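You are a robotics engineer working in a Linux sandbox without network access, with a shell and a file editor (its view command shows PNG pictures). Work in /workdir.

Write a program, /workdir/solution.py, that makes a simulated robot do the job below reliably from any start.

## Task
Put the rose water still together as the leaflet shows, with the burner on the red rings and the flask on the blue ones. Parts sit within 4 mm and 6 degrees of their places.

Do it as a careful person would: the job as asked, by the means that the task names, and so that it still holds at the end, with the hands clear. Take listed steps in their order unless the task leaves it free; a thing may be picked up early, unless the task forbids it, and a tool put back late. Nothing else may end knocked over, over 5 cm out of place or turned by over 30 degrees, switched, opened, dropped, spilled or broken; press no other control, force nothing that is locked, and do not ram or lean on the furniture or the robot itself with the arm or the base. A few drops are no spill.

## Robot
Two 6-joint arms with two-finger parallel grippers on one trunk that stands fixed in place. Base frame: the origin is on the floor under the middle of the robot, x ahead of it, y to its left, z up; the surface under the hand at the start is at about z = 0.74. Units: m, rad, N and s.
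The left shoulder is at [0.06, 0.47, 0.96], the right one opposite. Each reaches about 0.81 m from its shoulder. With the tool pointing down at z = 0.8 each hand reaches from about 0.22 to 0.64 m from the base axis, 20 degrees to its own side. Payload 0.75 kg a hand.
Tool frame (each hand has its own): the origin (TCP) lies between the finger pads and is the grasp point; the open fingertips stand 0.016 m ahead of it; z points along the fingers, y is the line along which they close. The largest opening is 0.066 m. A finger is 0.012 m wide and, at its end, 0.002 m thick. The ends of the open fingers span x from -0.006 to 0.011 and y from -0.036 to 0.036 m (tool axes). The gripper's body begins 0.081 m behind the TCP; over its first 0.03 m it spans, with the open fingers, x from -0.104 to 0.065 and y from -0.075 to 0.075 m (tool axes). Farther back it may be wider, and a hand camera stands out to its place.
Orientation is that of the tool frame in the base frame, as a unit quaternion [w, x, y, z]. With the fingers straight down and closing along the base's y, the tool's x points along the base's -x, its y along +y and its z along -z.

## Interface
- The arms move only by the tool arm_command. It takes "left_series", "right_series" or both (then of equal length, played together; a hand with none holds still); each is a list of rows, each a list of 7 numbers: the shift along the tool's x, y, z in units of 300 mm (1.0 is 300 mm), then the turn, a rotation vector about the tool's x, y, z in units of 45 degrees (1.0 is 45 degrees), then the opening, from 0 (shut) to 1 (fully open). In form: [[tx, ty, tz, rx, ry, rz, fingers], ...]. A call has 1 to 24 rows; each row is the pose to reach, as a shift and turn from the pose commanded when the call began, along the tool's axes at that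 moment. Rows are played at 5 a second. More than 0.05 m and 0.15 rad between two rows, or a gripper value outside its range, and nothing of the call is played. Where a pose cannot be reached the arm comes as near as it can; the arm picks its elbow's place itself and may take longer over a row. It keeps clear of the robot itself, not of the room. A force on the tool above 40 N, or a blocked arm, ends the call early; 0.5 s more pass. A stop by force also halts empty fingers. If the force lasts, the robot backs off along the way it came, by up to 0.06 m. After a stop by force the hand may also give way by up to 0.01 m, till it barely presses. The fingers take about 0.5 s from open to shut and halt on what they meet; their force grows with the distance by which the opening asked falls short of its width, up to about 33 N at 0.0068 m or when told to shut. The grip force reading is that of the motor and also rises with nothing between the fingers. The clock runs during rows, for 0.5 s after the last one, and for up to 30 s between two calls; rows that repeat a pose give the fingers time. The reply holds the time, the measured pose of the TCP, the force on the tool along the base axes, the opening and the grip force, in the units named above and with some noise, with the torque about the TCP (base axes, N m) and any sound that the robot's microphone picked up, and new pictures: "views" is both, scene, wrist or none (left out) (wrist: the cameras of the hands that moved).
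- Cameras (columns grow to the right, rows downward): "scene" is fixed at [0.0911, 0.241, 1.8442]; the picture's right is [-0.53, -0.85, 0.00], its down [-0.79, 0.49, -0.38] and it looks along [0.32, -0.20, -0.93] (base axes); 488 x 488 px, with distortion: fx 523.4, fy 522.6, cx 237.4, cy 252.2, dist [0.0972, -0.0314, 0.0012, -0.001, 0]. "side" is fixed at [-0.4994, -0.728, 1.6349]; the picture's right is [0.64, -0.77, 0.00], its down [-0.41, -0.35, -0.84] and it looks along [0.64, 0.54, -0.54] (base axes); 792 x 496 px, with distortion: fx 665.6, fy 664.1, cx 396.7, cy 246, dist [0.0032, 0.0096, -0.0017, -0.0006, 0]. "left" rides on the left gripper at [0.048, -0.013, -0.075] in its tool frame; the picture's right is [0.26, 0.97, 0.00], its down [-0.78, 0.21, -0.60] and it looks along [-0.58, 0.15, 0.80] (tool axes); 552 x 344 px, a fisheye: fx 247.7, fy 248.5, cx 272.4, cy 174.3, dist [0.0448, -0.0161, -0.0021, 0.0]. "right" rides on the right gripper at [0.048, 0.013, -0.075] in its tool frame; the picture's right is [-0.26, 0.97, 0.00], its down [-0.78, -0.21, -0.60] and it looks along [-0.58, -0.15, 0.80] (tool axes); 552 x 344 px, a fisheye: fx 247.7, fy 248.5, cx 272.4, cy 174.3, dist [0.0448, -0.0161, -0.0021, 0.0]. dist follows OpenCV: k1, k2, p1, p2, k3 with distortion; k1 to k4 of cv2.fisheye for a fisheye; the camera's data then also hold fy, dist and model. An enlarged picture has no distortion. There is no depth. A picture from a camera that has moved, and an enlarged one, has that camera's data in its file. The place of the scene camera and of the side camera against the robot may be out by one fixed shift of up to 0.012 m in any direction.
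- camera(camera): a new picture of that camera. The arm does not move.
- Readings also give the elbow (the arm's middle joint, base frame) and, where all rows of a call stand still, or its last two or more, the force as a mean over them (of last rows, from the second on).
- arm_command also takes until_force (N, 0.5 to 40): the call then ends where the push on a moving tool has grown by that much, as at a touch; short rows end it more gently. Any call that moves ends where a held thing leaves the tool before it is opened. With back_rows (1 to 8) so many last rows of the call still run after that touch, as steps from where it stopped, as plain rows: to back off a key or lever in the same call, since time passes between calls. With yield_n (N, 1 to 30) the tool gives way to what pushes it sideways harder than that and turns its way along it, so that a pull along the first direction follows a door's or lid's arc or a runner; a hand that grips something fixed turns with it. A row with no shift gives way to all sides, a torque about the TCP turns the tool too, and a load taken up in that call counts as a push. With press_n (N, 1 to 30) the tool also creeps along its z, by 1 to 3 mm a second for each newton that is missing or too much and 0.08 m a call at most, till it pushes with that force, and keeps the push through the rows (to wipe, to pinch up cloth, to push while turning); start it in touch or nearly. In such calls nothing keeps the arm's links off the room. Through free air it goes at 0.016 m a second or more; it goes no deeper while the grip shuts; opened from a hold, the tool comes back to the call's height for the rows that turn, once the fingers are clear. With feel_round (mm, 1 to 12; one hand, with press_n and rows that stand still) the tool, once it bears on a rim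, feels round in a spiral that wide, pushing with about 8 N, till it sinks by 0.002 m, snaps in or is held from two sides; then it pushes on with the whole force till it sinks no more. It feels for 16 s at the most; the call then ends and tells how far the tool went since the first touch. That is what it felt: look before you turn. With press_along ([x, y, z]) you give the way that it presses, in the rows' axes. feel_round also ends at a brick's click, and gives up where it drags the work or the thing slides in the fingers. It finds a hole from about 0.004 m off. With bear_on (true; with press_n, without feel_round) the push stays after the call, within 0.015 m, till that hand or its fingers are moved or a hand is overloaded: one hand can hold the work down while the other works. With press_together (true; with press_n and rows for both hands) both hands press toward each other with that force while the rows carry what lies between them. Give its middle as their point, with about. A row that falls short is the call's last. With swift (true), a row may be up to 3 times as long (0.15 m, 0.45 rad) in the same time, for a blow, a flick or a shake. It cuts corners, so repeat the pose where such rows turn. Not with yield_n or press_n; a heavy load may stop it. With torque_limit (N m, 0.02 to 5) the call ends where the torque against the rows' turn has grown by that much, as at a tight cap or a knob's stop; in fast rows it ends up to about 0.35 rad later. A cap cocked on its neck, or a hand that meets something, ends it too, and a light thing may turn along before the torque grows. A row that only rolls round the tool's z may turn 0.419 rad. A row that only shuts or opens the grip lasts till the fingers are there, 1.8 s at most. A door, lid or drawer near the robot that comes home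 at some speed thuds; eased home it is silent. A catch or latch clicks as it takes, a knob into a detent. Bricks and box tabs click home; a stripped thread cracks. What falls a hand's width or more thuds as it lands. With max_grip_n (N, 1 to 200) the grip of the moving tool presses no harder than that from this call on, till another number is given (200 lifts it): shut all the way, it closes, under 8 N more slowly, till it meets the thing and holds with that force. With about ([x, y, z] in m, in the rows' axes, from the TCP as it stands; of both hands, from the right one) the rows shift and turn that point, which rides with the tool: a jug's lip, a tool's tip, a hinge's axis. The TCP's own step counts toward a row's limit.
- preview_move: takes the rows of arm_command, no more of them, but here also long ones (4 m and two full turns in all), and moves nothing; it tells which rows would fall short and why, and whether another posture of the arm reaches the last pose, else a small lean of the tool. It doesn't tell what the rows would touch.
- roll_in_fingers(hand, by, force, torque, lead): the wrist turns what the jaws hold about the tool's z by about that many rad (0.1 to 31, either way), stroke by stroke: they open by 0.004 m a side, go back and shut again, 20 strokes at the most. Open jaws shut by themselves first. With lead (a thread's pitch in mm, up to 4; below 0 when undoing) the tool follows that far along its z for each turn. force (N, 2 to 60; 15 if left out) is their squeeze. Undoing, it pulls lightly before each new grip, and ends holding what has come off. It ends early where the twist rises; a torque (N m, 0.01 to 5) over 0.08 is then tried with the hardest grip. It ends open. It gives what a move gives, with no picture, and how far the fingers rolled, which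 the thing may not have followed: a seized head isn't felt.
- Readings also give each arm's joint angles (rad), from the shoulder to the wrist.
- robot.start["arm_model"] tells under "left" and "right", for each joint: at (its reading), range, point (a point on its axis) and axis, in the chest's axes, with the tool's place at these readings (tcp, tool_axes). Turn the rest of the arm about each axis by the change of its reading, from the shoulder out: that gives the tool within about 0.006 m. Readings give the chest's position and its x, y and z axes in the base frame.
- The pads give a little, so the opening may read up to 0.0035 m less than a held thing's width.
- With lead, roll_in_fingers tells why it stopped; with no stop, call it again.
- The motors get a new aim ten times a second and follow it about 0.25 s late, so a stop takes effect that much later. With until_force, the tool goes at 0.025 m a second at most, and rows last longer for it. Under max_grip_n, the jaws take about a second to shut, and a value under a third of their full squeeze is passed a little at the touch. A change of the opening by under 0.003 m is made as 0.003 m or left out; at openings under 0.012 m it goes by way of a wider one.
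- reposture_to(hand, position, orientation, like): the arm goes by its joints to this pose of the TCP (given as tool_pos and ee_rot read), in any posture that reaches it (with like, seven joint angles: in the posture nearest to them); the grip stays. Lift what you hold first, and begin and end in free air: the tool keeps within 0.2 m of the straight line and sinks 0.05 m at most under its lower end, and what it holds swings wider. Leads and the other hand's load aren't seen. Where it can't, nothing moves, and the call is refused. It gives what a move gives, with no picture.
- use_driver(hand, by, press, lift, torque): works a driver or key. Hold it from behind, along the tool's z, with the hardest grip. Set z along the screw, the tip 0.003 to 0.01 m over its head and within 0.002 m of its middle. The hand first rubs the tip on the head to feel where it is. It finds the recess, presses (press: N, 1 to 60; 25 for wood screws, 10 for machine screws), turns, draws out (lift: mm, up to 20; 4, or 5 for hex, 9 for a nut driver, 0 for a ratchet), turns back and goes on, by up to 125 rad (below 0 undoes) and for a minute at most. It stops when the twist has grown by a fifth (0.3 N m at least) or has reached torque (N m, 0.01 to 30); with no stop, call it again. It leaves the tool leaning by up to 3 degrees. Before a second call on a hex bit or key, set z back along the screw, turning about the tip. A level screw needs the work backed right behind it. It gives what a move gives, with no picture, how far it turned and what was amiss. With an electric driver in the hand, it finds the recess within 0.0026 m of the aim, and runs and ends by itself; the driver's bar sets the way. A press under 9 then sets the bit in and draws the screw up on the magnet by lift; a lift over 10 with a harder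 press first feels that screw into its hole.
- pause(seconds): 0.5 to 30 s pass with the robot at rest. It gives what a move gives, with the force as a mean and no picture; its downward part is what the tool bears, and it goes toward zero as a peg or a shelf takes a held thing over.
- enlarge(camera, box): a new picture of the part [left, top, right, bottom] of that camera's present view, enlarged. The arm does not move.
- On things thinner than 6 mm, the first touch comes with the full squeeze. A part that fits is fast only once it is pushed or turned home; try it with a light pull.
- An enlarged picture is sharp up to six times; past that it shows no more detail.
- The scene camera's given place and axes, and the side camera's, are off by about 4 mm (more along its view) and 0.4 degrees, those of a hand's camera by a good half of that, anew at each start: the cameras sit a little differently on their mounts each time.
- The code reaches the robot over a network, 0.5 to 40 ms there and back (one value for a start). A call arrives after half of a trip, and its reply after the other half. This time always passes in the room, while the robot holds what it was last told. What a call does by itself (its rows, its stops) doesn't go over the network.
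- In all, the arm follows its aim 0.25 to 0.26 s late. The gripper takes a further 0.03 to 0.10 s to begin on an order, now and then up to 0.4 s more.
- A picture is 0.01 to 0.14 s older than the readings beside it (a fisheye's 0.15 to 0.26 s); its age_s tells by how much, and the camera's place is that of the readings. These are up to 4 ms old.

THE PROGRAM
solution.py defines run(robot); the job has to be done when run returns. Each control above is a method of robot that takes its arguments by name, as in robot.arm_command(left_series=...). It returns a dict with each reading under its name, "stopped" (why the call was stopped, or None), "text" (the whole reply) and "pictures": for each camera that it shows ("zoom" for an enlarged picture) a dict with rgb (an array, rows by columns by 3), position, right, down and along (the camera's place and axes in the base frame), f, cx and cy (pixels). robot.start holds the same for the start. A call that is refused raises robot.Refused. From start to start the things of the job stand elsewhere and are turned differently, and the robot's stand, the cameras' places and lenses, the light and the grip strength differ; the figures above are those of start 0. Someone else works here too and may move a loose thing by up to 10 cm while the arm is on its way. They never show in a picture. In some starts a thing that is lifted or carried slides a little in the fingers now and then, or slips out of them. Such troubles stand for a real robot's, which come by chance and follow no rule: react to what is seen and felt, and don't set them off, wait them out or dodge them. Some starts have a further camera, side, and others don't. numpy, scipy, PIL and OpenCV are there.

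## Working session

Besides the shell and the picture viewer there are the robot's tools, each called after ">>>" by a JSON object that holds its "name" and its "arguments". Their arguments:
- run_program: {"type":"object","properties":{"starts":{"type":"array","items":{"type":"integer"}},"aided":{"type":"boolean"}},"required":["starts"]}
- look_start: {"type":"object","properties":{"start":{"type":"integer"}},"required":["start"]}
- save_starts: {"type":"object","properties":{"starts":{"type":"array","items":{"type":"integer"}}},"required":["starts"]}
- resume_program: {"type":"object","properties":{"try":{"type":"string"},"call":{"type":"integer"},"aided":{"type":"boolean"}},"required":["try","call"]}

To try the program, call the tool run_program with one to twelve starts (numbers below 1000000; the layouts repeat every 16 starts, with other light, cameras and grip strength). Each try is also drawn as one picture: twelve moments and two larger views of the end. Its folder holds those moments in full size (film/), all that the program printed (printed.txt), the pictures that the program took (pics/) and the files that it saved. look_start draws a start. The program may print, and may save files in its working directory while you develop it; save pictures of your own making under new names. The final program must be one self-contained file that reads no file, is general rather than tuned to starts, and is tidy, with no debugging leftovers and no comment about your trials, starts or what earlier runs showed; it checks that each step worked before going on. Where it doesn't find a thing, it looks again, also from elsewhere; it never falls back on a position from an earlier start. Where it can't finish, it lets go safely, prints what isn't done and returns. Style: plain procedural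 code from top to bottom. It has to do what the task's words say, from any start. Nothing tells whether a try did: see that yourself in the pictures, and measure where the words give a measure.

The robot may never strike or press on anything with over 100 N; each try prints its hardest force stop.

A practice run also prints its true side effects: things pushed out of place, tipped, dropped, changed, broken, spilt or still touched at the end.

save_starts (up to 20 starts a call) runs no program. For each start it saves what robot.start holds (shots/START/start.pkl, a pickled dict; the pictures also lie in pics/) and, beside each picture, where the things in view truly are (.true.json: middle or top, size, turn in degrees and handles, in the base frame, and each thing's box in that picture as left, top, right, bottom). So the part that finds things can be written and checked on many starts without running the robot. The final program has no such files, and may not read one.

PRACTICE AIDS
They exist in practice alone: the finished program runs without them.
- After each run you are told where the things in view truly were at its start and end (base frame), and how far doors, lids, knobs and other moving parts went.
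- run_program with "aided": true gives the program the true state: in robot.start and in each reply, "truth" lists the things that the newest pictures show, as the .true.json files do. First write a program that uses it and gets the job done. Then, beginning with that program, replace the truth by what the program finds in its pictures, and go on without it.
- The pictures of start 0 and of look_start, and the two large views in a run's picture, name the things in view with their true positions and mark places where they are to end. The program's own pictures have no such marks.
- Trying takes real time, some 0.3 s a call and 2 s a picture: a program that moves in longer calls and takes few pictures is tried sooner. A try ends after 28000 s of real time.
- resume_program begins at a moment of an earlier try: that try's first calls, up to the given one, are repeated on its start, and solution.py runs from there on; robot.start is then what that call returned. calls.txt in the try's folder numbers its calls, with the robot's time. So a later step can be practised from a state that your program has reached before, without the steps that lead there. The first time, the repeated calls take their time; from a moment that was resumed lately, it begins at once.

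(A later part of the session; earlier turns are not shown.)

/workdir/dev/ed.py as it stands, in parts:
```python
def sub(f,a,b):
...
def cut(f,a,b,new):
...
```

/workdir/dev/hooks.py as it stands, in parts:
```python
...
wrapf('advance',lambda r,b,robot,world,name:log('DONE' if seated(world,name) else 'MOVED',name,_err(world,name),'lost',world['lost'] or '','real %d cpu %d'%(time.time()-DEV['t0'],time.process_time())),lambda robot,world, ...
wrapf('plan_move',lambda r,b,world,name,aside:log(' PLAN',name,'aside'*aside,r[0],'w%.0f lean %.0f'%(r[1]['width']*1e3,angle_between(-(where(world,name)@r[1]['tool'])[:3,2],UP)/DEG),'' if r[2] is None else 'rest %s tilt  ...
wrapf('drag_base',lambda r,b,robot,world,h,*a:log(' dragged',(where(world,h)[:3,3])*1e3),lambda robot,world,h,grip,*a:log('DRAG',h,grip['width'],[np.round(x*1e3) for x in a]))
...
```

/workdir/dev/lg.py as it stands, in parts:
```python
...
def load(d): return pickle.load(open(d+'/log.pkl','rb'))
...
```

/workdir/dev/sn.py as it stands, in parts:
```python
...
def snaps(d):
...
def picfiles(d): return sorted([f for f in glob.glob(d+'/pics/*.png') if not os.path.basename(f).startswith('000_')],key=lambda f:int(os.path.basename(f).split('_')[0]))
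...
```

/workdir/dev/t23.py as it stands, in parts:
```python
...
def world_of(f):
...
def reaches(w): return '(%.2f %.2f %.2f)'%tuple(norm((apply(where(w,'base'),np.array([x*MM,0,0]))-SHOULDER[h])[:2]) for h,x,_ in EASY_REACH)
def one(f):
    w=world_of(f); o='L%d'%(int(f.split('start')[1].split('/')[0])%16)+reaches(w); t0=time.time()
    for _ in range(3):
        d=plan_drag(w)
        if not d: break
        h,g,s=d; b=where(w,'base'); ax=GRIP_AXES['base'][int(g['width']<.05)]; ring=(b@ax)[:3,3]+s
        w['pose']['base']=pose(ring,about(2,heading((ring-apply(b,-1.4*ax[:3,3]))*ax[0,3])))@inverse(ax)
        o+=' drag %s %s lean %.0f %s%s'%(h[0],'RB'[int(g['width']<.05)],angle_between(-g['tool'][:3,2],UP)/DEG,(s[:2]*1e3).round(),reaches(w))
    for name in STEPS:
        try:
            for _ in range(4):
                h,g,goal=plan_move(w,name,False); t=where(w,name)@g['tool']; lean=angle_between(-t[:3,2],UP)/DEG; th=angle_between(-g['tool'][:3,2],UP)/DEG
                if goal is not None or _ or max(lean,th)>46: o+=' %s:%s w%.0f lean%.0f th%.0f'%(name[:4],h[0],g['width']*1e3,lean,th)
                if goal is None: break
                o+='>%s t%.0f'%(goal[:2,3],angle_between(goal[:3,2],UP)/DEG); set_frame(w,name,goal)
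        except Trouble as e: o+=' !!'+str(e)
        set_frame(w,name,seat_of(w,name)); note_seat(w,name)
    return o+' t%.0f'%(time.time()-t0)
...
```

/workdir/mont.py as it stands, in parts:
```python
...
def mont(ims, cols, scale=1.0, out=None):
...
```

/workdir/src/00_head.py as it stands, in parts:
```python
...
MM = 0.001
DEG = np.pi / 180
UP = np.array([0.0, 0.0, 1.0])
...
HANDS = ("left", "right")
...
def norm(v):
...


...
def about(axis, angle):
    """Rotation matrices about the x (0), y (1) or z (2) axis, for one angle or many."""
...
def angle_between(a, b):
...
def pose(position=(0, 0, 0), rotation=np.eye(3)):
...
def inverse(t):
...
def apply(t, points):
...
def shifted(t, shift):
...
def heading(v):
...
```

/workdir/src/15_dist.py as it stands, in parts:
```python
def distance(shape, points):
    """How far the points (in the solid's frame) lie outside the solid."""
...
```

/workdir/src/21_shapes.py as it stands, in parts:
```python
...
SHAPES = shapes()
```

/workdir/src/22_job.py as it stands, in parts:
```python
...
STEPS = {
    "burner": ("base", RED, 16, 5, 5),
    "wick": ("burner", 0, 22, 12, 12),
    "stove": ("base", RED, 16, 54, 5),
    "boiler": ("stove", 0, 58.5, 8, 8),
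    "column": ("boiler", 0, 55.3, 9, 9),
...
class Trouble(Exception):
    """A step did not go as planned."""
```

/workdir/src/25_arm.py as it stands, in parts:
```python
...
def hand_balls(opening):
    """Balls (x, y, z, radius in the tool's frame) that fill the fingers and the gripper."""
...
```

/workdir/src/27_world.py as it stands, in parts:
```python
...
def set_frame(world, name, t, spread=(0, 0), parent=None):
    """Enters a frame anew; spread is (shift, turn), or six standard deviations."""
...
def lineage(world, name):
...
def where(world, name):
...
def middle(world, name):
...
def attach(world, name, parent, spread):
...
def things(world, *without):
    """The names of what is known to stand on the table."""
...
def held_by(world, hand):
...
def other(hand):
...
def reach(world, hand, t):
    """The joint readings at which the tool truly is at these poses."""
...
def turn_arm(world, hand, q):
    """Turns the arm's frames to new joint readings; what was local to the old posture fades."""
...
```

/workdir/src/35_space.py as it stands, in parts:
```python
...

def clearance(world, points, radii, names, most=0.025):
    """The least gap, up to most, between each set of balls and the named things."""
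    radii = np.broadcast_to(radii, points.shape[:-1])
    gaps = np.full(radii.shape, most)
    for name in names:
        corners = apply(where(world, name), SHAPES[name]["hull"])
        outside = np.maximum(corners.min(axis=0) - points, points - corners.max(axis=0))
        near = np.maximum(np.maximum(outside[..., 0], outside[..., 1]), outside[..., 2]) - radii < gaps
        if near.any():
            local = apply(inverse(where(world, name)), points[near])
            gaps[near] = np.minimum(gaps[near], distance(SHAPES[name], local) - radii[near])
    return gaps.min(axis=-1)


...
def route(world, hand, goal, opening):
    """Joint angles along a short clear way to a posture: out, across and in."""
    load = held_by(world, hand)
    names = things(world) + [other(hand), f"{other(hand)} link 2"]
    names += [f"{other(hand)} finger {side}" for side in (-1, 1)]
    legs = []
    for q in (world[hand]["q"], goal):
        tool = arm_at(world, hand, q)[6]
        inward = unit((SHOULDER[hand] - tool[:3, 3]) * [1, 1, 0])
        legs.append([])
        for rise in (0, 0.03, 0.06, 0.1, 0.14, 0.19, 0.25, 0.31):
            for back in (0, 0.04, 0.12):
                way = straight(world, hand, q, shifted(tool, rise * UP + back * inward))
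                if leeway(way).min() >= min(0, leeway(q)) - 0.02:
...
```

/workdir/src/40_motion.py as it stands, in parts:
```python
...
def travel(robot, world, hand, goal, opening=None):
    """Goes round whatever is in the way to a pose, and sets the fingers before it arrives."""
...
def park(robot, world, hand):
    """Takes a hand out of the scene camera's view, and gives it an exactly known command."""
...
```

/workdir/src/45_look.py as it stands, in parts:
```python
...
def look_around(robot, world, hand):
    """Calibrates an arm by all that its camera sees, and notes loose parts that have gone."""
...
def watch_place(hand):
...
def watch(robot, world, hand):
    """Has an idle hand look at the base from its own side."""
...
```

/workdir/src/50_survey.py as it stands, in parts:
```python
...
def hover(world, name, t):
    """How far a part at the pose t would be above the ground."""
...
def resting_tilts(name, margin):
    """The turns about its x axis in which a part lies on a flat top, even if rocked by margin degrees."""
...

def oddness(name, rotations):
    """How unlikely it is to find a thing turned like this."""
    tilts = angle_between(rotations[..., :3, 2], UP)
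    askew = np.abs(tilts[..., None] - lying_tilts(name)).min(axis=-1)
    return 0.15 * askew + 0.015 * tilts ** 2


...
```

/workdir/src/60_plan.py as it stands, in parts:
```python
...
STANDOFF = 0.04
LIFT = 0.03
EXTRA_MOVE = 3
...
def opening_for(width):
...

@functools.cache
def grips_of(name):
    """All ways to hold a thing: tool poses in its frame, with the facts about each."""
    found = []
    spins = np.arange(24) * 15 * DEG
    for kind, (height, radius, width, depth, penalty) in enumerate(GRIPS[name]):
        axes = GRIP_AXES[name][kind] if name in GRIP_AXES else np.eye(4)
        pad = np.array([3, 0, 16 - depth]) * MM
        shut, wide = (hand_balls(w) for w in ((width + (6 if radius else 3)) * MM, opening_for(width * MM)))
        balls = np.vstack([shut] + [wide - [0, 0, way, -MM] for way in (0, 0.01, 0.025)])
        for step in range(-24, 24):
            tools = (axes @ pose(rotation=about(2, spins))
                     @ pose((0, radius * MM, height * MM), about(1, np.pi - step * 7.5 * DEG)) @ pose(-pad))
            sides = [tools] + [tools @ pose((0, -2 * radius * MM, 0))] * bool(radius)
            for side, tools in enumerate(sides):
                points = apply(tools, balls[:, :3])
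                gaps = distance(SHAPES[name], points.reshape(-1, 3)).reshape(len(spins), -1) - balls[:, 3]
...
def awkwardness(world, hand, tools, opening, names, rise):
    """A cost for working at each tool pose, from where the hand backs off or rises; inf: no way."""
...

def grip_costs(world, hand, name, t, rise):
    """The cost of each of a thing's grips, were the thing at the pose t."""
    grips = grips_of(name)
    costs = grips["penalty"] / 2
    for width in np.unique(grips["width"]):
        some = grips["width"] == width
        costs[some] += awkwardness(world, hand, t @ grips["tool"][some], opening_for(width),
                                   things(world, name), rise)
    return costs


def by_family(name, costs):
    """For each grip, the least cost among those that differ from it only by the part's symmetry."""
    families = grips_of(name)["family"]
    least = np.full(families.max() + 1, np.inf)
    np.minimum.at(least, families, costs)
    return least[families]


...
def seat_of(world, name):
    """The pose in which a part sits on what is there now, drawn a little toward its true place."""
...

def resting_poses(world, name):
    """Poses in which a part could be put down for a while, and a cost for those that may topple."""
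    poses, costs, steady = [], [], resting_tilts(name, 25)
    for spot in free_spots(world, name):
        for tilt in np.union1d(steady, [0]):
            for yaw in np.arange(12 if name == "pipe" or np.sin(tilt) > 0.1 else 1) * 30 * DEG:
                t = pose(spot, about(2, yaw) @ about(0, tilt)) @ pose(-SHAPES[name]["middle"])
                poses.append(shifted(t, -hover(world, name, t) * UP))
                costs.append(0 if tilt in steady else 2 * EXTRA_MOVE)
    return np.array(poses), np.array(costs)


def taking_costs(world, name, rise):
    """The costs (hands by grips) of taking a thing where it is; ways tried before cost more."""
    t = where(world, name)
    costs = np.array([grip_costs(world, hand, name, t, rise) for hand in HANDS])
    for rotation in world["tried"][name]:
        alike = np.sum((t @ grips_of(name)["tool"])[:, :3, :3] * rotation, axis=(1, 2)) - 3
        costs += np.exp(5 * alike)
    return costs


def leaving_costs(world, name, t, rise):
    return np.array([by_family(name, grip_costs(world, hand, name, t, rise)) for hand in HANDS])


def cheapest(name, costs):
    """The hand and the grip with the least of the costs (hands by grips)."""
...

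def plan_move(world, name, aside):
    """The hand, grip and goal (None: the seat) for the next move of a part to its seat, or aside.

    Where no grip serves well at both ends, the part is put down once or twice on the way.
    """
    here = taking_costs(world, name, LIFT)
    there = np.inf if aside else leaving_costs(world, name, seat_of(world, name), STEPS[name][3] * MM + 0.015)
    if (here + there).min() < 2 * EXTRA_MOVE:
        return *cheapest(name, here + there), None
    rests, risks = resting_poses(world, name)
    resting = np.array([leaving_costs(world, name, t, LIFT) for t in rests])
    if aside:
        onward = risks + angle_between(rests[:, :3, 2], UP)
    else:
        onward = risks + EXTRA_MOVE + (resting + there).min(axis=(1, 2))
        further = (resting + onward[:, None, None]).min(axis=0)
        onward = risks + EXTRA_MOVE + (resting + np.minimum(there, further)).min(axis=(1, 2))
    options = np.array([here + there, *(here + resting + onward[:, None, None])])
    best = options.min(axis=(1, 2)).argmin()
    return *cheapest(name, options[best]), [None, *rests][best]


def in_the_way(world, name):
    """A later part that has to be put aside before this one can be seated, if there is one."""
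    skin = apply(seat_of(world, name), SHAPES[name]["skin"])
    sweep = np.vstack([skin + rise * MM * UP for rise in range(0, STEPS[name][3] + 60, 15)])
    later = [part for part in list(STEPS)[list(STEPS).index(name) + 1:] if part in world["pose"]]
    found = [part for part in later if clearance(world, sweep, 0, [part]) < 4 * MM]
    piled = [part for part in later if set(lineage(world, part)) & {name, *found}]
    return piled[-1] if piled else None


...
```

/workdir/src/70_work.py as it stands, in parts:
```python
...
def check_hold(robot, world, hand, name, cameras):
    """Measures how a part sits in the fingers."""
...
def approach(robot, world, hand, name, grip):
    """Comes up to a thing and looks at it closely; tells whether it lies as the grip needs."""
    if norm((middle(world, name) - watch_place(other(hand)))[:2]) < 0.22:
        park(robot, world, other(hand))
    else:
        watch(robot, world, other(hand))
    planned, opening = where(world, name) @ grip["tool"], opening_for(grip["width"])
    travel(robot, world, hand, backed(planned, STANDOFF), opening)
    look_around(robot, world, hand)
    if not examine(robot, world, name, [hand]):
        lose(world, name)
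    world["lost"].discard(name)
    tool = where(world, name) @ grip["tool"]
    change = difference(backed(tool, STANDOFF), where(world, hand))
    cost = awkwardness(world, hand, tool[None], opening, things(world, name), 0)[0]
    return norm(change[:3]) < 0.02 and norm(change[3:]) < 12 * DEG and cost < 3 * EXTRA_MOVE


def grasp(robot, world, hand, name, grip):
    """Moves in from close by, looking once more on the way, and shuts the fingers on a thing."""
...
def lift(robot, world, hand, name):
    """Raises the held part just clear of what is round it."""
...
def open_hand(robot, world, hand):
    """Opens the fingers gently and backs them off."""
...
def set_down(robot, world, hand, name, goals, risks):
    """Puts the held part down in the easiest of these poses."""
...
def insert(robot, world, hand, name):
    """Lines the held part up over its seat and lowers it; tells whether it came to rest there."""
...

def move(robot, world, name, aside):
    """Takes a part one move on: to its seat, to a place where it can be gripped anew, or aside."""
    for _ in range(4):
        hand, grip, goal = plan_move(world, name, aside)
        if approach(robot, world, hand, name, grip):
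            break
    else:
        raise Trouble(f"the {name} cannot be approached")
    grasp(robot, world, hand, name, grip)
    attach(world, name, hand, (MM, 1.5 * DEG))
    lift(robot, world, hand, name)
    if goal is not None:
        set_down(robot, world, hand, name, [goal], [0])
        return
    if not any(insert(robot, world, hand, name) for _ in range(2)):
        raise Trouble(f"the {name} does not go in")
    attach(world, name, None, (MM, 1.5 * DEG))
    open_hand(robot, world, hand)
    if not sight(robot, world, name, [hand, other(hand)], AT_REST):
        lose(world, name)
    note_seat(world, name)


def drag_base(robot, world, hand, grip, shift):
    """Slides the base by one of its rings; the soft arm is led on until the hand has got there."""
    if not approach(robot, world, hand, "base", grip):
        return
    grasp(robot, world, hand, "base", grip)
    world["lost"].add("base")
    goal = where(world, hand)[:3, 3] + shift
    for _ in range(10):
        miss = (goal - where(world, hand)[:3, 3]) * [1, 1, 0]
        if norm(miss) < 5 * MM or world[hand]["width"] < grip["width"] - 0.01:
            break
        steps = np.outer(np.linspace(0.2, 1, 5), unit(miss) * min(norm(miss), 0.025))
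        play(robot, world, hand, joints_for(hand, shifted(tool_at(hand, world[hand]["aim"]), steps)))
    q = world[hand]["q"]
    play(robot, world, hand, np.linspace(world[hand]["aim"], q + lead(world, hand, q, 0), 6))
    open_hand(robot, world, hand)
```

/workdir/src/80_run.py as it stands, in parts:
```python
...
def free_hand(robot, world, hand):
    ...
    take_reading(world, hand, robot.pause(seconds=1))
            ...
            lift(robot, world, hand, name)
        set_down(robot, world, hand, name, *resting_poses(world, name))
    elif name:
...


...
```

```bash
cd /workdir && cat > dev/t.py <<'E'
from sn import *
S=snaps('runs/022_start6')
for s in S:
    if s['kind']=='confirm' and 248<=s['n']<=295:
        print(s['n'],*[(k,s['truth'][k]['centre'],s['truth'][k]['tilt']) for k in ('dome','column','basket','boiler')])
F=picfiles('runs/022_start6')
mont([cv2.resize(cv2.imread(F[i-1]),(330,330)) for i in (126,127,128,129,130,131,132,133,134)]+[cv2.resize(cv2.imread('runs/022_start6/film/08_341s.png')[200:400,80:280],(330,330))],4,out='v/a.png')
E
python dev/t.py
```

```text
248 ('dome', [0.461, 0.037, 0.943], 0) ('column', [0.462, 0.036, 0.896], 0) ('basket', [0.462, 0.037, 0.909], 0) ('boiler', [0.461, 0.036, 0.847], 0)
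255 ('dome', [0.461, 0.037, 0.943], 0) ('column', [0.462, 0.036, 0.896], 0) ('basket', [0.462, 0.037, 0.909], 0) ('boiler', [0.461, 0.036, 0.847], 0)
257 ('dome', [0.461, 0.037, 0.943], 0) ('column', [0.462, 0.036, 0.896], 0) ('basket', [0.462, 0.037, 0.909], 0) ('boiler', [0.461, 0.036, 0.847], 0)
264 ('dome', [0.461, 0.037, 0.943], 0) ('column', [0.462, 0.036, 0.896], 0) ('basket', [0.462, 0.037, 0.909], 0) ('boiler', [0.461, 0.036, 0.847], 0)
267 ('dome', [0.461, 0.037, 0.943], 0) ('column', [0.462, 0.036, 0.896], 0) ('basket', [0.462, 0.037, 0.909], 0) ('boiler', [0.461, 0.036, 0.847], 0)
268 ('dome', [0.461, 0.037, 0.943], 0) ('column', [0.462, 0.036, 0.896], 0) ('basket', [0.462, 0.037, 0.909], 0) ('boiler', [0.461, 0.036, 0.847], 0)
271 ('dome', [0.461, 0.037, 0.943], 0) ('column', [0.462, 0.036, 0.896], 0) ('basket', [0.462, 0.037, 0.909], 0) ('boiler', [0.461, 0.036, 0.847], 0)
275 ('dome', [0.461, 0.037, 0.943], 0) ('column', [0.462, 0.036, 0.896], 0) ('basket', [0.462, 0.037, 0.909], 0) ('boiler', [0.461, 0.036, 0.847], 0)
280 ('dome', [0.489, 0.132, 0.762], 121) ('column', [0.457, 0.039, 0.898], 47) ('basket', [0.449, 0.046, 0.906], 47) ('boiler', [0.461, 0.034, 0.847], 0)
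284 ('dome', [0.486, 0.131, 0.762], 121) ('column', [0.457, 0.039, 0.898], 47) ('basket', [0.449, 0.046, 0.906], 47) ('boiler', [0.461, 0.034, 0.847], 0)
286 ('dome', [0.486, 0.131, 0.762], 121) ('column', [0.457, 0.039, 0.898], 47) ('basket', [0.449, 0.046, 0.906], 47) ('boiler', [0.461, 0.034, 0.847], 0)
291 ('dome', [0.486, 0.131, 0.762], 121) ('column', [0.457, 0.039, 0.898], 47) ('basket', [0.449, 0.046, 0.906], 47) ('boiler', [0.461, 0.034, 0.847], 0)
294 ('dome', [0.486, 0.131, 0.762], 121) ('column', [0.457, 0.039, 0.898], 47) ('basket', [0.449, 0.046, 0.906], 47) ('boiler', [0.461, 0.034, 0.847], 0)
295 ('dome', [0.486, 0.131, 0.762], 121) ('column', [0.457, 0.039, 0.898], 47) ('basket', [0.449, 0.046, 0.906], 47) ('boiler', [0.461, 0.034, 0.847], 0)
```

View /workdir/v/a.png

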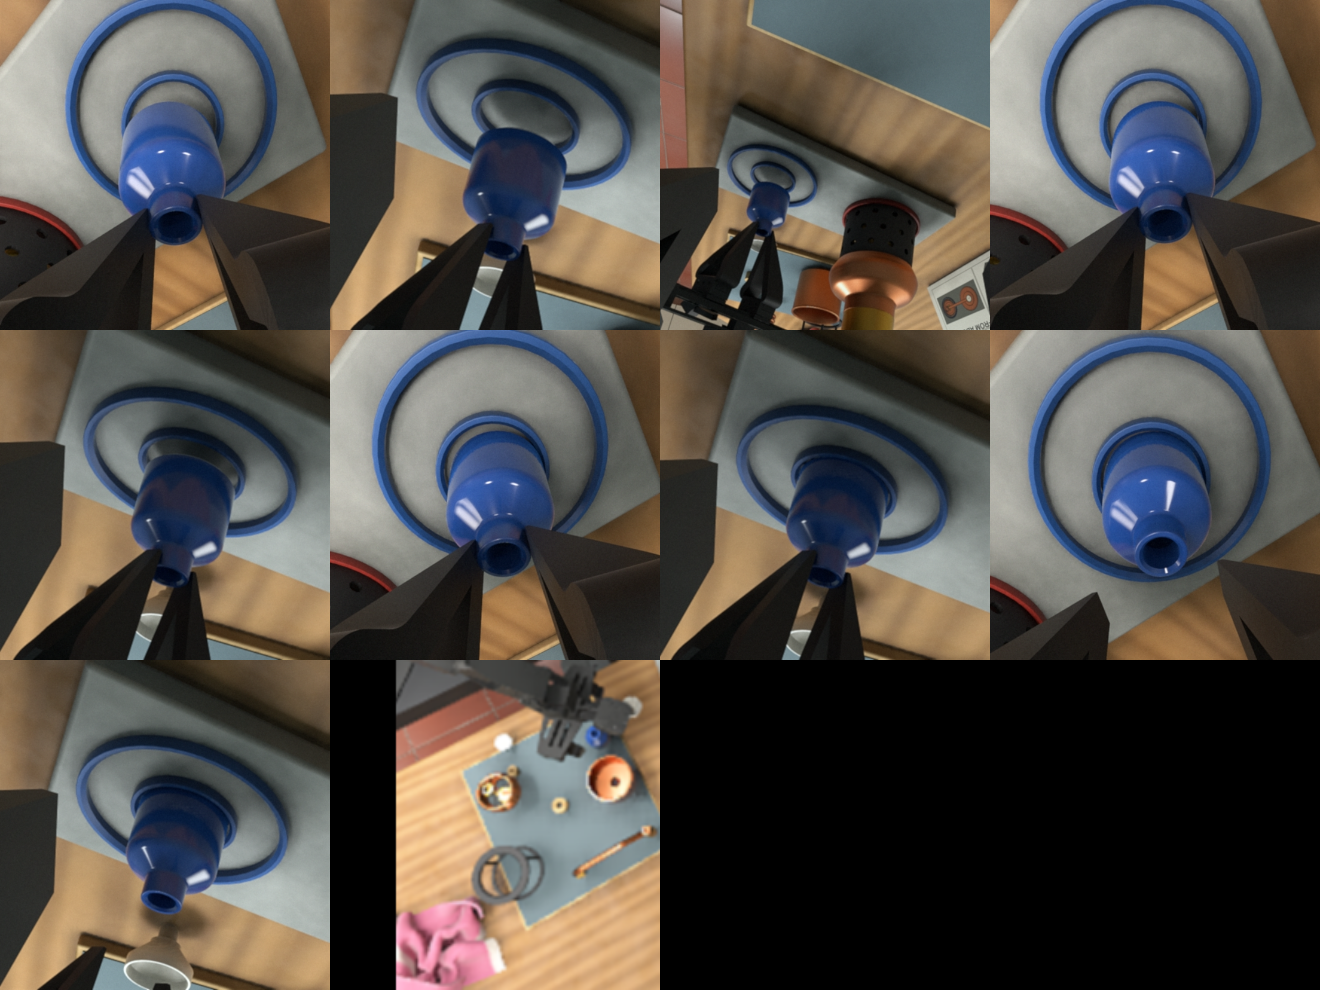

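```bash
cd /workdir && for s in 11 8 15; do echo == $s; grep "MOVED\|TROUBLE\|SURVEY\|DRAG\|dragged\|NOTSEEN\|TEXT\|rest " runs/022_start$s/log.txt | cut -c1-170 | head -30; done; awk '/DRAG/{f=1} f{print} /SURVEY/{if(f)exit}' runs/022_start15/log.txt | cut -c1-200; grep -c PLAN runs/022*/log.txt; grep DONE runs/022_start8/log.txt | cut -d' ' -f1,4 | tr '\n' ' '
```

```text
== 11
2 p0 SURVEY lost all
20 p14 SURVEYED lost set() seated [] cpu 40
== 8
2 p0 SURVEY lost all
19 p13 SURVEYED lost set() seated [] cpu 43
420 p186 MOVED pipe err [5.9 0.1 1.9] tilt 0/0 lost  real 943 cpu 120
== 15
2 p0 SURVEY lost all
33 p25 SURVEYED lost set() seated [] cpu 45
33 p25 DRAG left 0.055 [array([-53., -14.,   0.])]
55 p28  dragged [462.2  84.1 812.7]
55 p28 MOVED burner err [-0.8 -2.9 -0.1] tilt 4/0 lost {'base'} real 208 cpu 47
57 p28 SURVEY lost {'base'}
77 p42 SURVEYED lost set() seated [] cpu 55
33 p25 DRAG left 0.055 [array([-53., -14.,   0.])]
33 p25  approach left base
35 p26   around left [-2.6  6.2 -3.2  2.  -2.7  1.5]
36 p27   see base l0.65/302 d [ 2.1 -2.8  0. ] [0.  0.  0.6] hands 0.1 0.1  err [-0.9 -3.4 -0.3] tilt 0/0
36 p27 GRASP base left tilt 23 w 0.055 q [-0.7  0.9  1.2 -0.   0.7  0.1]
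37 p27    glide [ 0.4 -0.2 -0.1] F [-11.2, 9.4, 2.5]
37 p27   settle 1 [-10.   14.9  15.1] -> [ 0.4 -0.1 -0.1]
38 p28   see base l0.67/300 d [ 0.1 -0.4  0. ] [ 0.   0.  -0.1] hands 0.5 0.0  err [-0.8 -3.8 -0.3] tilt 0/0
39 p28    glide [ 2.1 -0.3  3. ] F [-10.5, 9.2, 6.6]
39 p28   settle 1 [-5.1  5.7 21. ] -> [ 2.1 -0.3  3. ]
41 p28   width 54.8 of 55 32.9
52 p28  open_hand left
55 p28    glide [-0.   0.1 -0.7] F [9.0, -9.3, -5.7]
55 p28  dragged [462.2  84.1 812.7]
55 p28 MOVED burner err [-0.8 -2.9 -0.1] tilt 4/0 lost {'base'} real 208 cpu 47
55 p28  free_hand left
56 p28  free_hand right
57 p28 SURVEY lost {'base'}
runs/022_start11/log.txt:15
runs/022_start15/log.txt:16
runs/022_start6/log.txt:14
runs/022_start8/log.txt:16
52 burner 83 wick 118 stove 147 boiler 176 column 207 basket 236 dome 269 flask 299 funnel 331 tripod 358 bucket 391 coil 454 pipe 490 thermometer 
```

```bash
cd /workdir && awk '/DONE coil/{f=1} f{print} /DONE pipe/{exit}' runs/022_start8/log.txt | grep -v "settle" | cut -c1-200 | sed -n 12,60p
```

```text
401 p175    glide [-0.1 -0.9 -0.4] F [-1.2, -0.4, -8.1]
402 p176   see pipe r0.80/73 d [-0.  -0.7 -0.2] [-0.4 -0.2  0. ] hands 0.0 0.5  err [ 5.4 -0.7  0.6] tilt 1/1
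402 p176  insert right pipe
405 p178   see pipe r0.84/72 l0.74/168 d [ 0.1 -0.  -0.1] [ 0.1 -0.3 -0.1] hands 0.1 0.5 off [ 1.5 -0.5 23.9] 0.3 err [ 6.4 -1.5  1.2] tilt 0/0
406 p179   see dome l0.73/91 d [-0.   0.1  0. ] [-0.9 -0.7  0. ] hands 0.1 0.1  err [5.4 0.5 0.1] tilt 1/0
407 p180   see coil l0.57/105 d [ 2.  -1.6  0.9] [-0.4  0.2  8.4] hands 0.2 0.0  err [ 5.7  2.3 -0.4] tilt 1/0
408 p180    glide [ 1.  -0.7 -0.2] F [17.1, 19.2, 4.5]
410 p182   see pipe r0.83/71 l0.74/173 d [ 0.2  0.1 -0. ] [-0.   0.1  0. ] hands 0.3 0.1 off [ 1.5 -2.  15.7] 0.4 err [ 6.4 -0.9  1.9] tilt 0/1
411 p182    glide [ 0.6 -0.7 -0.2] F [17.2, 18.9, 4.5]
412 p182    glide [-0.  -1.   1.4] F [17.0, 17.5, 4.4]
413 p182    glide [1.5 0.  0.6] F [6.4, 5.9, 8.1]
415 p184   see pipe r0.81/70 l0.77/151 d [-0.   0.1 -0.2] [-0.1 -0.1 -0.2] hands 0.4 0.3 off [ 1.1 -1.1  0.1] 0.2 err [ 6.3 -1.2  1.2] tilt 0/0
415 p184  open_hand right
418 p184    glide [-0.1 -0.1  2.3] F [14.1, 15.8, 3.0]
420 p186   see pipe r0.81/120 l0.81/159 d [-0.4 -1.6 -0.3] [0.1 0.1 0.8] hands 0.7 0.5 off [ 1.2 -3.6 -0.2] 0.2 err [5.9 0.1 1.9] tilt 0/0
420 p186 MOVED pipe err [5.9 0.1 1.9] tilt 0/0 lost  real 943 cpu 120
420 p186  PLAN pipe  left w10 lean 27 
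420 p186  approach left pipe
423 p187   around right [-0.1  0.4  0.1 -1.7 -0.4  2.4]
426 p188   around left [-0.9  0.2  1.   3.3  2.5  1.1]
427 p189   see pipe l0.69/122 d [-0.1 -0.3  1.7] [ 0.2 -0.3  0.1] hands 0.1 0.0  err [5.2 0.  4. ] tilt 0/0
427 p189 GRASP pipe left tilt 27 w 0.01 q [-0.7  0.6  1.  -0.2  1.2  1. ]
428 p189    glide [ 1.2  0.  -3.9] F [4.3, -2.9, 4.9]
429 p189    glide [ 0.3  0.6 -0.7] F [1.2, -0.6, -5.5]
430 p190   see pipe l0.69/102 d [0.2 0.2 0.1] [-0.  -0.2 -0.1] hands 0.1 0.0  err [5.4 0.2 4.1] tilt 0/0
431 p190    glide [ 0.3  1.3 -3. ] F [-1.9, 1.6, 4.3]
432 p190    glide [1.  0.1 0.3] F [3.3, -0.4, -4.9]
434 p190   width 8.6 of 10 33.1
434 p190  lift left pipe
435 p190    glide [ 0.5 -0.4 -3.1] F [-16.4, 12.9, -7.9]
436 p191   see pipe l0.77/75 d [-0.2  0.9  0.2] [ 2.   0.3 -1.1] hands 0.3 0.0  err [5.4 0.  2.8] tilt 2/2
436 p191  insert left pipe
439 p193   see pipe l0.76/75 r0.73/142 d [-0.2  0.   0.4] [-0.  -0.2 -0. ] hands 0.5 0.2 off [-0.3  0.2 22.4] 0.1 err [5.2 0.2 2.4] tilt 0/0
440 p194   see dome r0.90/92 d [-0.3  0.4 -0.6] [ 0.5 -0.2  0. ] hands 0.1 0.2  err [5.  0.4 0.4] tilt 1/0
441 p195   see coil r0.55/97 d [-0.3  0.   0. ] [ 0.3  0.2 -0. ] hands 0.0 0.1  err [ 6.2 -1.  -0.2] tilt 2/0
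442 p195    glide [ 0.6 -0.3  1. ] F [-5.3, 3.9, -1.7]
444 p197   see pipe l0.74/74 r0.76/141 d [ 0.  -0.  -0.1] [ 0.  -0.1 -0. ] hands 0.1 0.1 off [ 0.7 -1.  17. ] 0.4 err [ 5.2 -0.8  2.5] tilt 0/0
445 p197    glide [ 0.4 -0.1  0.8] F [5.4, -3.7, 4.9]
446 p197    glide [ 0.1 -0.2  0. ] F [11.3, -9.5, 3.9]
447 p197    glide [ 0.7 -0.9  1.3] F [10.8, -10.1, 8.4]
449 p199   see pipe l0.69/70 r0.86/119 d [ 0.2 -0.2 -0.3] [ 0.4  0.2 -0.2] hands 0.1 0.1 off [ 0.1 -0.8  0.2] 0.0 err [ 4.9 -0.7  1.7] tilt 0/0
449 p199  open_hand left
452 p199    glide [ 0.1  0.8 -1.1] F [8.6, -6.7, -0.7]
454 p201   see pipe l0.71/127 r0.85/154 d [-0.1  0.   0. ] [ 0.1  0.1 -0.1] hands 0.2 0.1 off [-0.  -0.7  0.1] 0.1 err [ 5.8 -0.6  2.8] tilt 0/0
454 p201 DONE pipe err [ 5.8 -0.6  2.8] tilt 0/0 lost  real 1021 cpu 128
```

```bash
cd /workdir && cat > dev/t.py <<'E'
from t23 import *
for k in STEPS:
    s=SHAPES[k]; lo,hi=s['hull'].min(0),s['hull'].max(0); P=np.random.default_rng(0).uniform(lo,hi,(20000,3)); t0=time.time(); c=P[distance(s,P)<0].mean(0)
    print(k,'com',c*1e3,'skin %.1f'%(s['skin'].mean(0)[2]*1e3),(resting_tilts(k,25)/DEG).round().tolist(),(resting_tilts(k,5)/DEG).round().tolist(),'%.2f'%(time.time()-t0))
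for f,k in (('runs/021_start101/top.pkl','wick'),('runs/021_start109/top.pkl','pipe')):
    w=world_of(f); t=where(w,k); print(k,t[:3,3],t[:3,2],t[:3,0],'base',where(w,'base')[:3,3],heading(where(w,'base')[:3,0])/DEG,'edge',w['edge'])
    c=taking_costs(w,k,LIFT); print(np.isfinite(c).sum(1),c.min(1))
    if k=='wick':
        G=grips_of(k); 
        for i in np.argsort(c[0])[:25]: T=t@G['tool'][i]; print('%.1f lean %.0f az %.0f th %.0f w%.0f'%(c[0,i],angle_between(-T[:3,2],UP)/DEG,heading(T[:3,2])/DEG,angle_between(-G['tool'][i][:3,2],UP)/DEG*np.sign(-G['tool'][i][2,0]),G['width'][i]*1e3),end='; ')
for f in sorted(glob.glob('runs/02[01]*/top.pkl')):
    w=world_of(f); b=where(w,'base'); print('L%d'%(int(f.split('start')[1].split('/')[0])%16),b[:2,3],'%.0f'%(heading(b[:3,0])/DEG),'edge %.2f'%w['edge'],reaches(w))
E
python dev/t.py
```

```text
burner com [ 0.07  0.12 12.43] skin 13.4 [0.0, 90.0, 137.0, 180.0] [0.0, 90.0, 137.0, 180.0] 0.01
wick com [ 0.02  0.03 13.81] skin 14.1 [0.0, 109.0] [0.0, 70.0, 90.0, 109.0, 180.0] 0.01
stove com [ 0.91  0.64 31.9 ] skin 31.0 [0.0, 90.0, 180.0] [0.0, 90.0, 180.0] 0.01
boiler com [ 0.35  0.15 25.15] skin 27.0 [0.0, 123.0, 180.0] [0.0, 123.0, 180.0] 0.02
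column com [ 0.09 -0.09 24.96] skin 24.8 [0.0, 90.0, 180.0] [0.0, 90.0, 180.0] 0.01
basket com [ 0.01  0.06 12.65] skin 18.1 [0.0, 90.0] [0.0, 90.0, 125.0, 180.0] 0.02
dome com [-0.07  0.13 19.52] skin 20.0 [0.0, 121.0] [0.0, 65.0, 77.0, 121.0, 180.0] 0.01
flask com [ 0.06  0.06 18.49] skin 21.6 [0.0, 90.0, 180.0] [0.0, 90.0, 119.0, 180.0] 0.01
funnel com [-0.01  0.23 20.18] skin 21.8 [61.0, 180.0] [0.0, 61.0, 180.0] 0.01
tripod com [-1.11 -0.54 61.56] skin 47.9 [0.0, 90.0, 180.0] [0.0, 90.0, 180.0] 0.01
bucket com [-0.01 -0.55 22.5 ] skin 32.1 [0.0, 89.0, 180.0] [0.0, 89.0, 180.0] 0.01
coil com [ 0.89  0.08 49.36] skin 51.2 [90.0] [0.0, 49.0, 90.0, 180.0] 0.09
pipe com [-5.22 -0.09 56.68] skin 56.3 [-91.0, 91.0, 180.0] [-91.0, 0.0, 91.0, 180.0] 0.01
thermometer com [ 0.06 -0.04 21.59] skin 21.0 [51.0, 90.0, 180.0] [0.0, 51.0, 90.0, 180.0] 0.01
wick [0.58 0.39 0.75] [0.96 0.11 0.25] [-0.18 -0.45  0.88] base [0.48 0.04 0.74] -94.9069875567463 edge 0.24559999999999987
[3 0] [1.74  inf]
1.7 lean 10 az 100 th -75 w14; 2.6 lean 12 az 138 th -67 w14; 3.4 lean 24 az 101 th -75 w14; inf lean 110 az 2 th 172 w12; inf lean 109 az 0 th 172 w12; inf lean 107 az -1 th 172 w12; inf lean 105 az -1 th 172 w12; inf lean 103 az -1 th 172 w12; inf lean 101 az -0 th 172 w12; inf lean 100 az 1 th 172 w12; inf lean 99 az 2 th 172 w12; inf lean 107 az 22 th 165 w12; inf lean 111 az 21 th 165 w12; inf lean 114 az 19 th 165 w12; inf lean 117 az 16 th 165 w12; inf lean 119 az 13 th 165 w12; inf lean 120 az 8 th 165 w12; inf lean 119 az 4 th 165 w12; inf lean 111 az 3 th 172 w12; inf lean 91 az 2 th 165 w12; inf lean 90 az 5 th 165 w12; inf lean 90 az 9 th 165 w12; inf lean 91 az 13 th 165 w12; inf lean 93 az 16 th 165 w12; inf lean 96 az 19 th 165 w12; pipe [ 0.64 -0.24  0.75] [ 0.02 -0.02  1.  ]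 [-0.04 -1.   -0.02] base [0.52 0.04 0.74] 73.2231920795886 edge 0.32880000000000004
[  0 129] [ inf 1.02]
L3 [0.53 0.05] -92 edge 0.28 (0.59 0.66 0.76)
L4 [0.43 0.05] 14 edge 0.24 (0.53 0.69 0.59)
L5 [0.48 0.04] -95 edge 0.25 (0.56 0.60 0.71)
L7 [0.48 0.08] -69 edge 0.22 (0.51 0.65 0.72)
L9 [0.39 0.09] -162 edge 0.23 (0.53 0.60 0.70)
L10 [0.53 0.05] 28 edge 0.33 (0.61 0.77 0.64)
L12 [0.52 0.03] -98 edge 0.29 (0.60 0.63 0.74)
L13 [0.52 0.04] 73 edge 0.33 (0.66 0.75 0.63)
L14 [0.46 0.09] 175 edge 0.24 (0.61 0.66 0.73)
L0 [0.5  0.04] -95 edge 0.23 (0.58 0.63 0.73)
L1 [0.43 0.05] -90 edge 0.23 (0.51 0.59 0.70)
L2 [ 0.46 -0.03] -173 edge 0.25 (0.68 0.55 0.65)
```

```bash
cd /workdir && python - <<'E'
import sys; sys.path.insert(0,'dev')
from ed import *
f='src/50_survey.py'
cut(f,'@functools.cache\ndef resting_tilts','def oddness','''@functools.cache
def resting_tilts(name, margin):
    """The turns about its x axis in which a part lies on a flat top, even if rocked by margin degrees."""
    tilts = np.arange(-179, 181) * DEG
    heights = weight_height(name, tilts)
    hollow = np.all([np.roll(heights, side * step) < np.roll(heights, side * (step + 1))
                     for step in range(margin) for side in (-1, 1)], axis=0)
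    return tilts[hollow & (np.abs(np.cos(tilts)) < 0.5 if name == "pipe" else tilts >= 0)]


def lying_tilts(name):
    """The tilts in which a part may be found: upright, or in any way that it can lie."""
    return np.array([0] + [tilt for tilt in resting_tilts(name, 3) if abs(tilt) > 40 * DEG])


''')
sub(f,'@functools.cache\ndef resting_tilts','''def weight_height(name, tilts):
    """How high a part's weight is over a flat top, for these turns about its x axis."""
    corners = SHAPES[name]["hull"] - SHAPES[name]["skin"].mean(axis=0) * UP
    return -np.min(about(0, tilts)[:, 2] @ corners.T, axis=1)


@functools.cache
def resting_tilts''')
f='src/60_plan.py'
cut(f,'def resting_poses','def taking_costs','''def resting_poses(world, name, tilts):
    """Poses with these tilts in which a part could be put down for a while."""
    poses = [pose(spot, about(2, yaw) @ about(0, tilt)) @ pose(-SHAPES[name]["middle"])
             for spot in free_spots(world, name) for tilt in tilts
             for yaw in np.arange(12 if name == "pipe" or np.sin(tilt) > 0.1 else 1) * 30 * DEG]
    return np.array([shifted(t, -hover(world, name, t) * UP) for t in poses])


''')
cut(f,'def plan_move','def in_the_way','''def plan_handover(world, name, here, there):
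    """The hand, grip and pose in which to hold a part out for the other hand to take it."""
    offers = [pose((world["edge"] + 0.13, y, z), about(2, yaw)) @ pose(-SHAPES[name]["middle"])
              for y, z in ((-0.14, 0.9), (0, 1.05), (0.14, 0.9)) for yaw in np.arange(12) * 30 * DEG]
    holding = np.array([[grip_costs(world, hand, name, t, LIFT) for hand in HANDS] for t in offers])
    giving, taking = here + holding, (holding + there)[:, ::-1]
    hopes, grips = giving + taking.min(axis=2, keepdims=True), grips_of(name)
    balls = hand_balls(opening_for(grips["width"].max()))
    balls = np.vstack([balls, balls - [0, 0, STANDOFF, 0]])
    costs = np.full(hopes.shape, np.inf)
    for i, hand, k in np.transpose(np.unravel_index(np.argsort(hopes, axis=None)[:400], hopes.shape)):
        if hopes[i, hand, k] >= costs.min():
            break
        some = np.argsort(taking[i, hand])[:60]
        gaps = norm(apply(grips["tool"][some], balls)[:, :, None] - apply(grips["tool"][k], balls))
        apart = np.min(gaps - balls[:, 3:] - balls[:, 3], axis=(1, 2)) > 0.012
        costs[i, hand, k] = giving[i, hand, k] + taking[i, hand, some[apart]].min(initial=np.inf)
    best = costs.min(axis=(1, 2)).argmin()
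    return *cheapest(name, costs[best]), offers[best]


def plan_move(world, name, aside):
    """The kind of a part's next move (seat, rest or offer), with its hand, grip and goal.

    Where no grip serves well at both ends, the part is put down once or twice on the way to its
    seat, or else passed from hand to hand.
    """
    here = taking_costs(world, name, LIFT)
    there = np.inf if aside else leaving_costs(world, name, seat_of(world, name), STEPS[name][3] * MM + 0.015)
    if (here + there).min() < 2 * EXTRA_MOVE:
        return "seat", *cheapest(name, here + there), None
    rests = resting_poses(world, name, resting_tilts(name, 10))
    resting = np.array([leaving_costs(world, name, t, LIFT) for t in rests])
    if aside:
        onward = angle_between(rests[:, :3, 2], UP)
    else:
        onward = EXTRA_MOVE + (resting + there).min(axis=(1, 2))
        further = (resting + onward[:, None, None]).min(axis=0)
        onward = EXTRA_MOVE + (resting + np.minimum(there, further)).min(axis=(1, 2))
    options = np.array([here + there, *(here + resting + onward[:, None, None])])
    if np.isinf(options.min()) and np.isfinite(here.min() + np.min(there)):
        return "offer", *plan_handover(world, name, here, there)
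    best = options.min(axis=(1, 2)).argmin()
    return "rest" if best else "seat", *cheapest(name, options[best]), rests[best - 1]


''')
sub(f,'''opening_for(width),
                                   things(world, name), rise)''','''opening_for(width),
                                   obstacles(world, name), rise)''')
sub(f,'''    for rotation in world["tried"][name]:''','''    costs[[held_by(world, hand) is not None for hand in HANDS]] = np.inf
    for rotation in world["tried"][name]:''')
f='src/35_space.py'
sub(f,'''def clearance(''','''def hand_parts(world, hand):
    """The shapes of a hand, its forearm and its load."""
    return [name for name in world["pose"] if name in SHAPES and f"{hand} link 2" in lineage(world, name)]


def clearance(''')
sub(f,'''    names = things(world) + [other(hand), f"{other(hand)} link 2"]
    names += [f"{other(hand)} finger {side}" for side in (-1, 1)]
''','''    names = things(world) + hand_parts(world, other(hand))
''')
f='src/60_plan.py'
cut(f,'def grip_costs','def by_family','''def obstacles(world, hand, name):
    """What a hand has to keep clear of at a thing; that takes in the other hand if it holds it."""
    holder = hand_parts(world, other(hand)) if held_by(world, other(hand)) == name else []
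    return [thing for thing in things(world) + holder if thing != name]


def grip_costs(world, name, t, rise, now=False):
    """The costs (hands by grips) of holding a thing at the pose t, now or later."""
    grips = grips_of(name)
    costs = np.tile(grips["penalty"] / 2, (2, 1))
    for row, hand in zip(costs, HANDS):
        names = obstacles(world, hand, name) if now else things(world, name)
        for width in np.unique(grips["width"]):
            some = grips["width"] == width
            row[some] += awkwardness(world, hand, t @ grips["tool"][some], opening_for(width), names, rise)
    return costs


''')
sub(f,'''np.array([grip_costs(world, hand, name, t, rise) for hand in HANDS])''','grip_costs(world, name, t, rise, now=True)')
sub(f,'''np.array([by_family(name, grip_costs(world, hand, name, t, rise)) for hand in HANDS])''','np.array([by_family(name, row) for row in grip_costs(world, name, t, rise)])')
sub(f,'''np.array([[grip_costs(world, hand, name, t, LIFT) for hand in HANDS] for t in offers])''','np.array([grip_costs(world, name, t, LIFT) for t in offers])')
f='src/70_work.py'
sub(f,'''    if norm((middle(world, name) - watch_place(other(hand)))[:2]) < 0.22:
        park(robot, world, other(hand))
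    else:
        watch(robot, world, other(hand))
''','''    if not held_by(world, other(hand)):
        crowded = norm((middle(world, name) - watch_place(other(hand)))[:2]) < 0.22
        (park if crowded else watch)(robot, world, other(hand))
''')
sub(f,"opening, things(world, name), 0)[0]","opening, obstacles(world, hand, name), 0)[0]")
cut(f,'def move(','    if not any(insert','''def move(robot, world, name, aside):
    """Takes a part one move on: to its seat, to where it can be gripped anew, or aside."""
    for looks in range(5):
        kind, hand, grip, goal = plan_move(world, name, aside)
        if approach(robot, world, hand, name, grip) and (looks or kind == "seat"):
            break
    else:
        raise Trouble(f"the {name} cannot be approached")
    grasp(robot, world, hand, name, grip)
    passed = held_by(world, other(hand))
    attach(world, name, hand, (MM, 1.5 * DEG))
    if passed:
        open_hand(robot, world, other(hand))
        watch(robot, world, other(hand))
    lift(robot, world, hand, name)
    if kind == "offer":
        travel(robot, world, hand, goal @ inverse(world["pose"][name]))
        look_around(robot, world, hand)
        check_hold(robot, world, hand, name, [hand])
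    elif kind == "rest":
        set_down(robot, world, hand, name, [goal], [0])
    else:
        put_in_seat(robot, world, hand, name)


def put_in_seat(robot, world, hand, name):
''')
s=open(f).read(); i=s.index('def move('); j=s.index('def put_in_seat'); k=s.index('def drag_base'); open(f,'w').write(s[:i]+s[j:k]+s[i:j]+s[k:])
f='src/80_run.py'
sub(f,"        set_down(robot, world, hand, name, *resting_poses(world, name))","""        steady = resting_tilts(name, 10)
        goals = resting_poses(world, name, np.union1d(steady, np.outer([0, 0.3, 0.6], steady[:2])))
        unsteady = np.abs(angle_between(goals[:, :3, 2], UP)[:, None] - np.abs(steady)).min(axis=1)
        set_down(robot, world, hand, name, goals, 4 * EXTRA_MOVE * unsteady)""")
sub('dev/t23.py',"h,g,goal=plan_move(w,name,False);","kind,h,g,goal=plan_move(w,name,False); goal=None if kind=='seat' else goal;")
sub('dev/t23.py',"set_frame(w,name,goal)","set_frame(w,name,goal); o+=kind\n                if kind=='offer': turn_arm(w,h,reach(w,h,goal@g['tool'])); attach(w,name,h,(0,0)); [set_frame(w,f'{h} finger {s}',pose((0,s*g['width']/2,0)),parent=h) for s in (-1,1)]; o+='%.2f yaw %.0f'%(goal[2,3],heading(goal[:3,0])/DEG)")
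sub('dev/t23.py',"resting_tilts(k,25)","resting_tilts(k,10)")
sub('dev/hooks.py',"""r[0],'w%.0f lean %.0f'%(r[1]['width']*1e3,angle_between(-(where(world,name)@r[1]['tool'])[:3,2],UP)/DEG),'' if r[2] is None else 'rest %s tilt %.0f'%(r[2][:3,3]*1e3,angle_between(r[2][:3,2],UP)/DEG))""","""r[1],'w%.0f lean %.0f'%(r[2]['width']*1e3,angle_between(-(where(world,name)@r[2]['tool'])[:3,2],UP)/DEG),'' if r[0]=='seat' else '%s %s tilt %.0f'%(r[0],r[3][:3,3]*1e3,angle_between(r[3][:3,2],UP)/DEG))""")
E
time python dev/t23.py; grep -h "GRASP therm\|GRASP pipe" runs/022*/log.txt
```

```text
{'burner': ([0.0, 90.0, 137.0, 180.0], [0.0, 90.0, 137.0, 180.0]), 'wick': ([0.0, 109.0], [0.0, 70.0, 90.0, 109.0, 180.0]), 'stove': ([0.0, 90.0, 180.0], [0.0, 90.0, 180.0]), 'boiler': ([0.0, 123.0, 180.0], [0.0, 123.0, 180.0]), 'column': ([0.0, 90.0, 180.0], [0.0, 90.0, 180.0]), 'basket': ([0.0, 90.0, 125.0, 180.0], [0.0, 90.0, 125.0, 180.0]), 'dome': ([0.0, 121.0, 180.0], [0.0, 65.0, 77.0, 121.0, 180.0]), 'flask': ([0.0, 90.0, 180.0], [0.0, 90.0, 119.0, 180.0]), 'funnel': ([0.0, 61.0, 180.0], [0.0, 61.0, 180.0]), 'tripod': ([0.0, 90.0, 180.0], [0.0, 90.0, 180.0]), 'bucket': ([0.0, 89.0, 180.0], [0.0, 89.0, 180.0]), 'coil': ([90.0], [0.0, 49.0, 90.0, 180.0]), 'pipe': ([-91.0, 91.0], [0.0, -91.0, 91.0]), 'thermometer': ([51.0, 90.0, 180.0], [0.0, 51.0, 90.0, 180.0])}
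387 p175 GRASP pipe right tilt 33 w 0.01 q [ 0.3  0.5  1.7  0.8  0.6 -1.8]
420 p189 GRASP thermometer right tilt 52 w 0.03 q [-0.1  0.8  1.7  1.3  1.  -2.2]
443 p203 GRASP pipe right tilt 33 w 0.01 q [ 0.2  0.7  1.4  0.7  0.7 -1.8]
478 p219 GRASP thermometer right tilt 45 w 0.03 q [-0.1  0.7  1.7  0.7  1.2 -2.5]
408 p190 GRASP pipe right tilt 26 w 0.01 q [ 0.3  0.9  0.9  0.4  1.5 -1.3]
395 p174 GRASP pipe right tilt 39 w 0.01 q [ 0.3  0.6  1.7  1.   0.6 -2. ]
427 p189 GRASP pipe left tilt 27 w 0.01 q [-0.7  0.6  1.  -0.2  1.2  1. ]
462 p204 GRASP thermometer right tilt 52 w 0.03 q [ 0.9  0.6  2.1 -0.6  1.2  2.8]multiprocessing.pool.RemoteTraceback: 
"""
Traceback (most recent call last):
  File "/workdir/dev/t23.py", line 18, in one
    kind,h,g,goal=plan_move(w,name,False); goal=None if kind=='seat' else goal; t=where(w,name)@g['tool']; lean=angle_between(-t[:3,2],UP)/DEG; th=angle_between(-g['tool'][:3,2],UP)/DEG
                  ~~~~~~~~~^^^^^^^^^^^^^^
  File "/workdir/src/60_plan.py", line 200, in plan_move
    return "offer", *plan_handover(world, name, here, there)
                     ~~~~~~~~~~~~~^^^^^^^^^^^^^^^^^^^^^^^^^^
  File "/workdir/src/60_plan.py", line 173, in plan_handover
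    gaps = norm(apply(grips["tool"][some], balls)[:, :, None] - apply(grips["tool"][k], balls))
                ~~~~~^^^^^^^^^^^^^^^^^^^^^^^^^^^^
  File "/workdir/src/00_head.py", line 80, in apply
    moved = points @ np.swapaxes(t[..., :3, :3], -1, -2)
            ~~~~~~~^~~~~~~~~~~~~~~~~~~~~~~~~~~~~~~~~~~~~
ValueError: matmul: Input operand 1 has a mismatch in its core dimension 0, with gufunc signature (n?,k),(k,m?)->(n?,m?) (size 3 is different from 4)
"""

The above exception was the direct cause of the following exception:

Traceback (most recent call last):
  File "/workdir/dev/t23.py", line 29, in <module>
    for o in mp.Pool(2).map(one,sorted(glob.glob('runs/02[01]*/top.pkl')),1): print(o)
             ~~~~~~~~~~~~~~^^^^^^^^^^^^^^^^^^^^^^^^^^^^^^^^^^^^^^^^^^^^^^^^^
ValueError: matmul: Input operand 1 has a mismatch in its core dimension 0, with gufunc signature (n?,k),(k,m?)->(n?,m?) (size 3 is different from 4)

real	1m17.837s
user	1m58.040s
sys	0m2.710s
```

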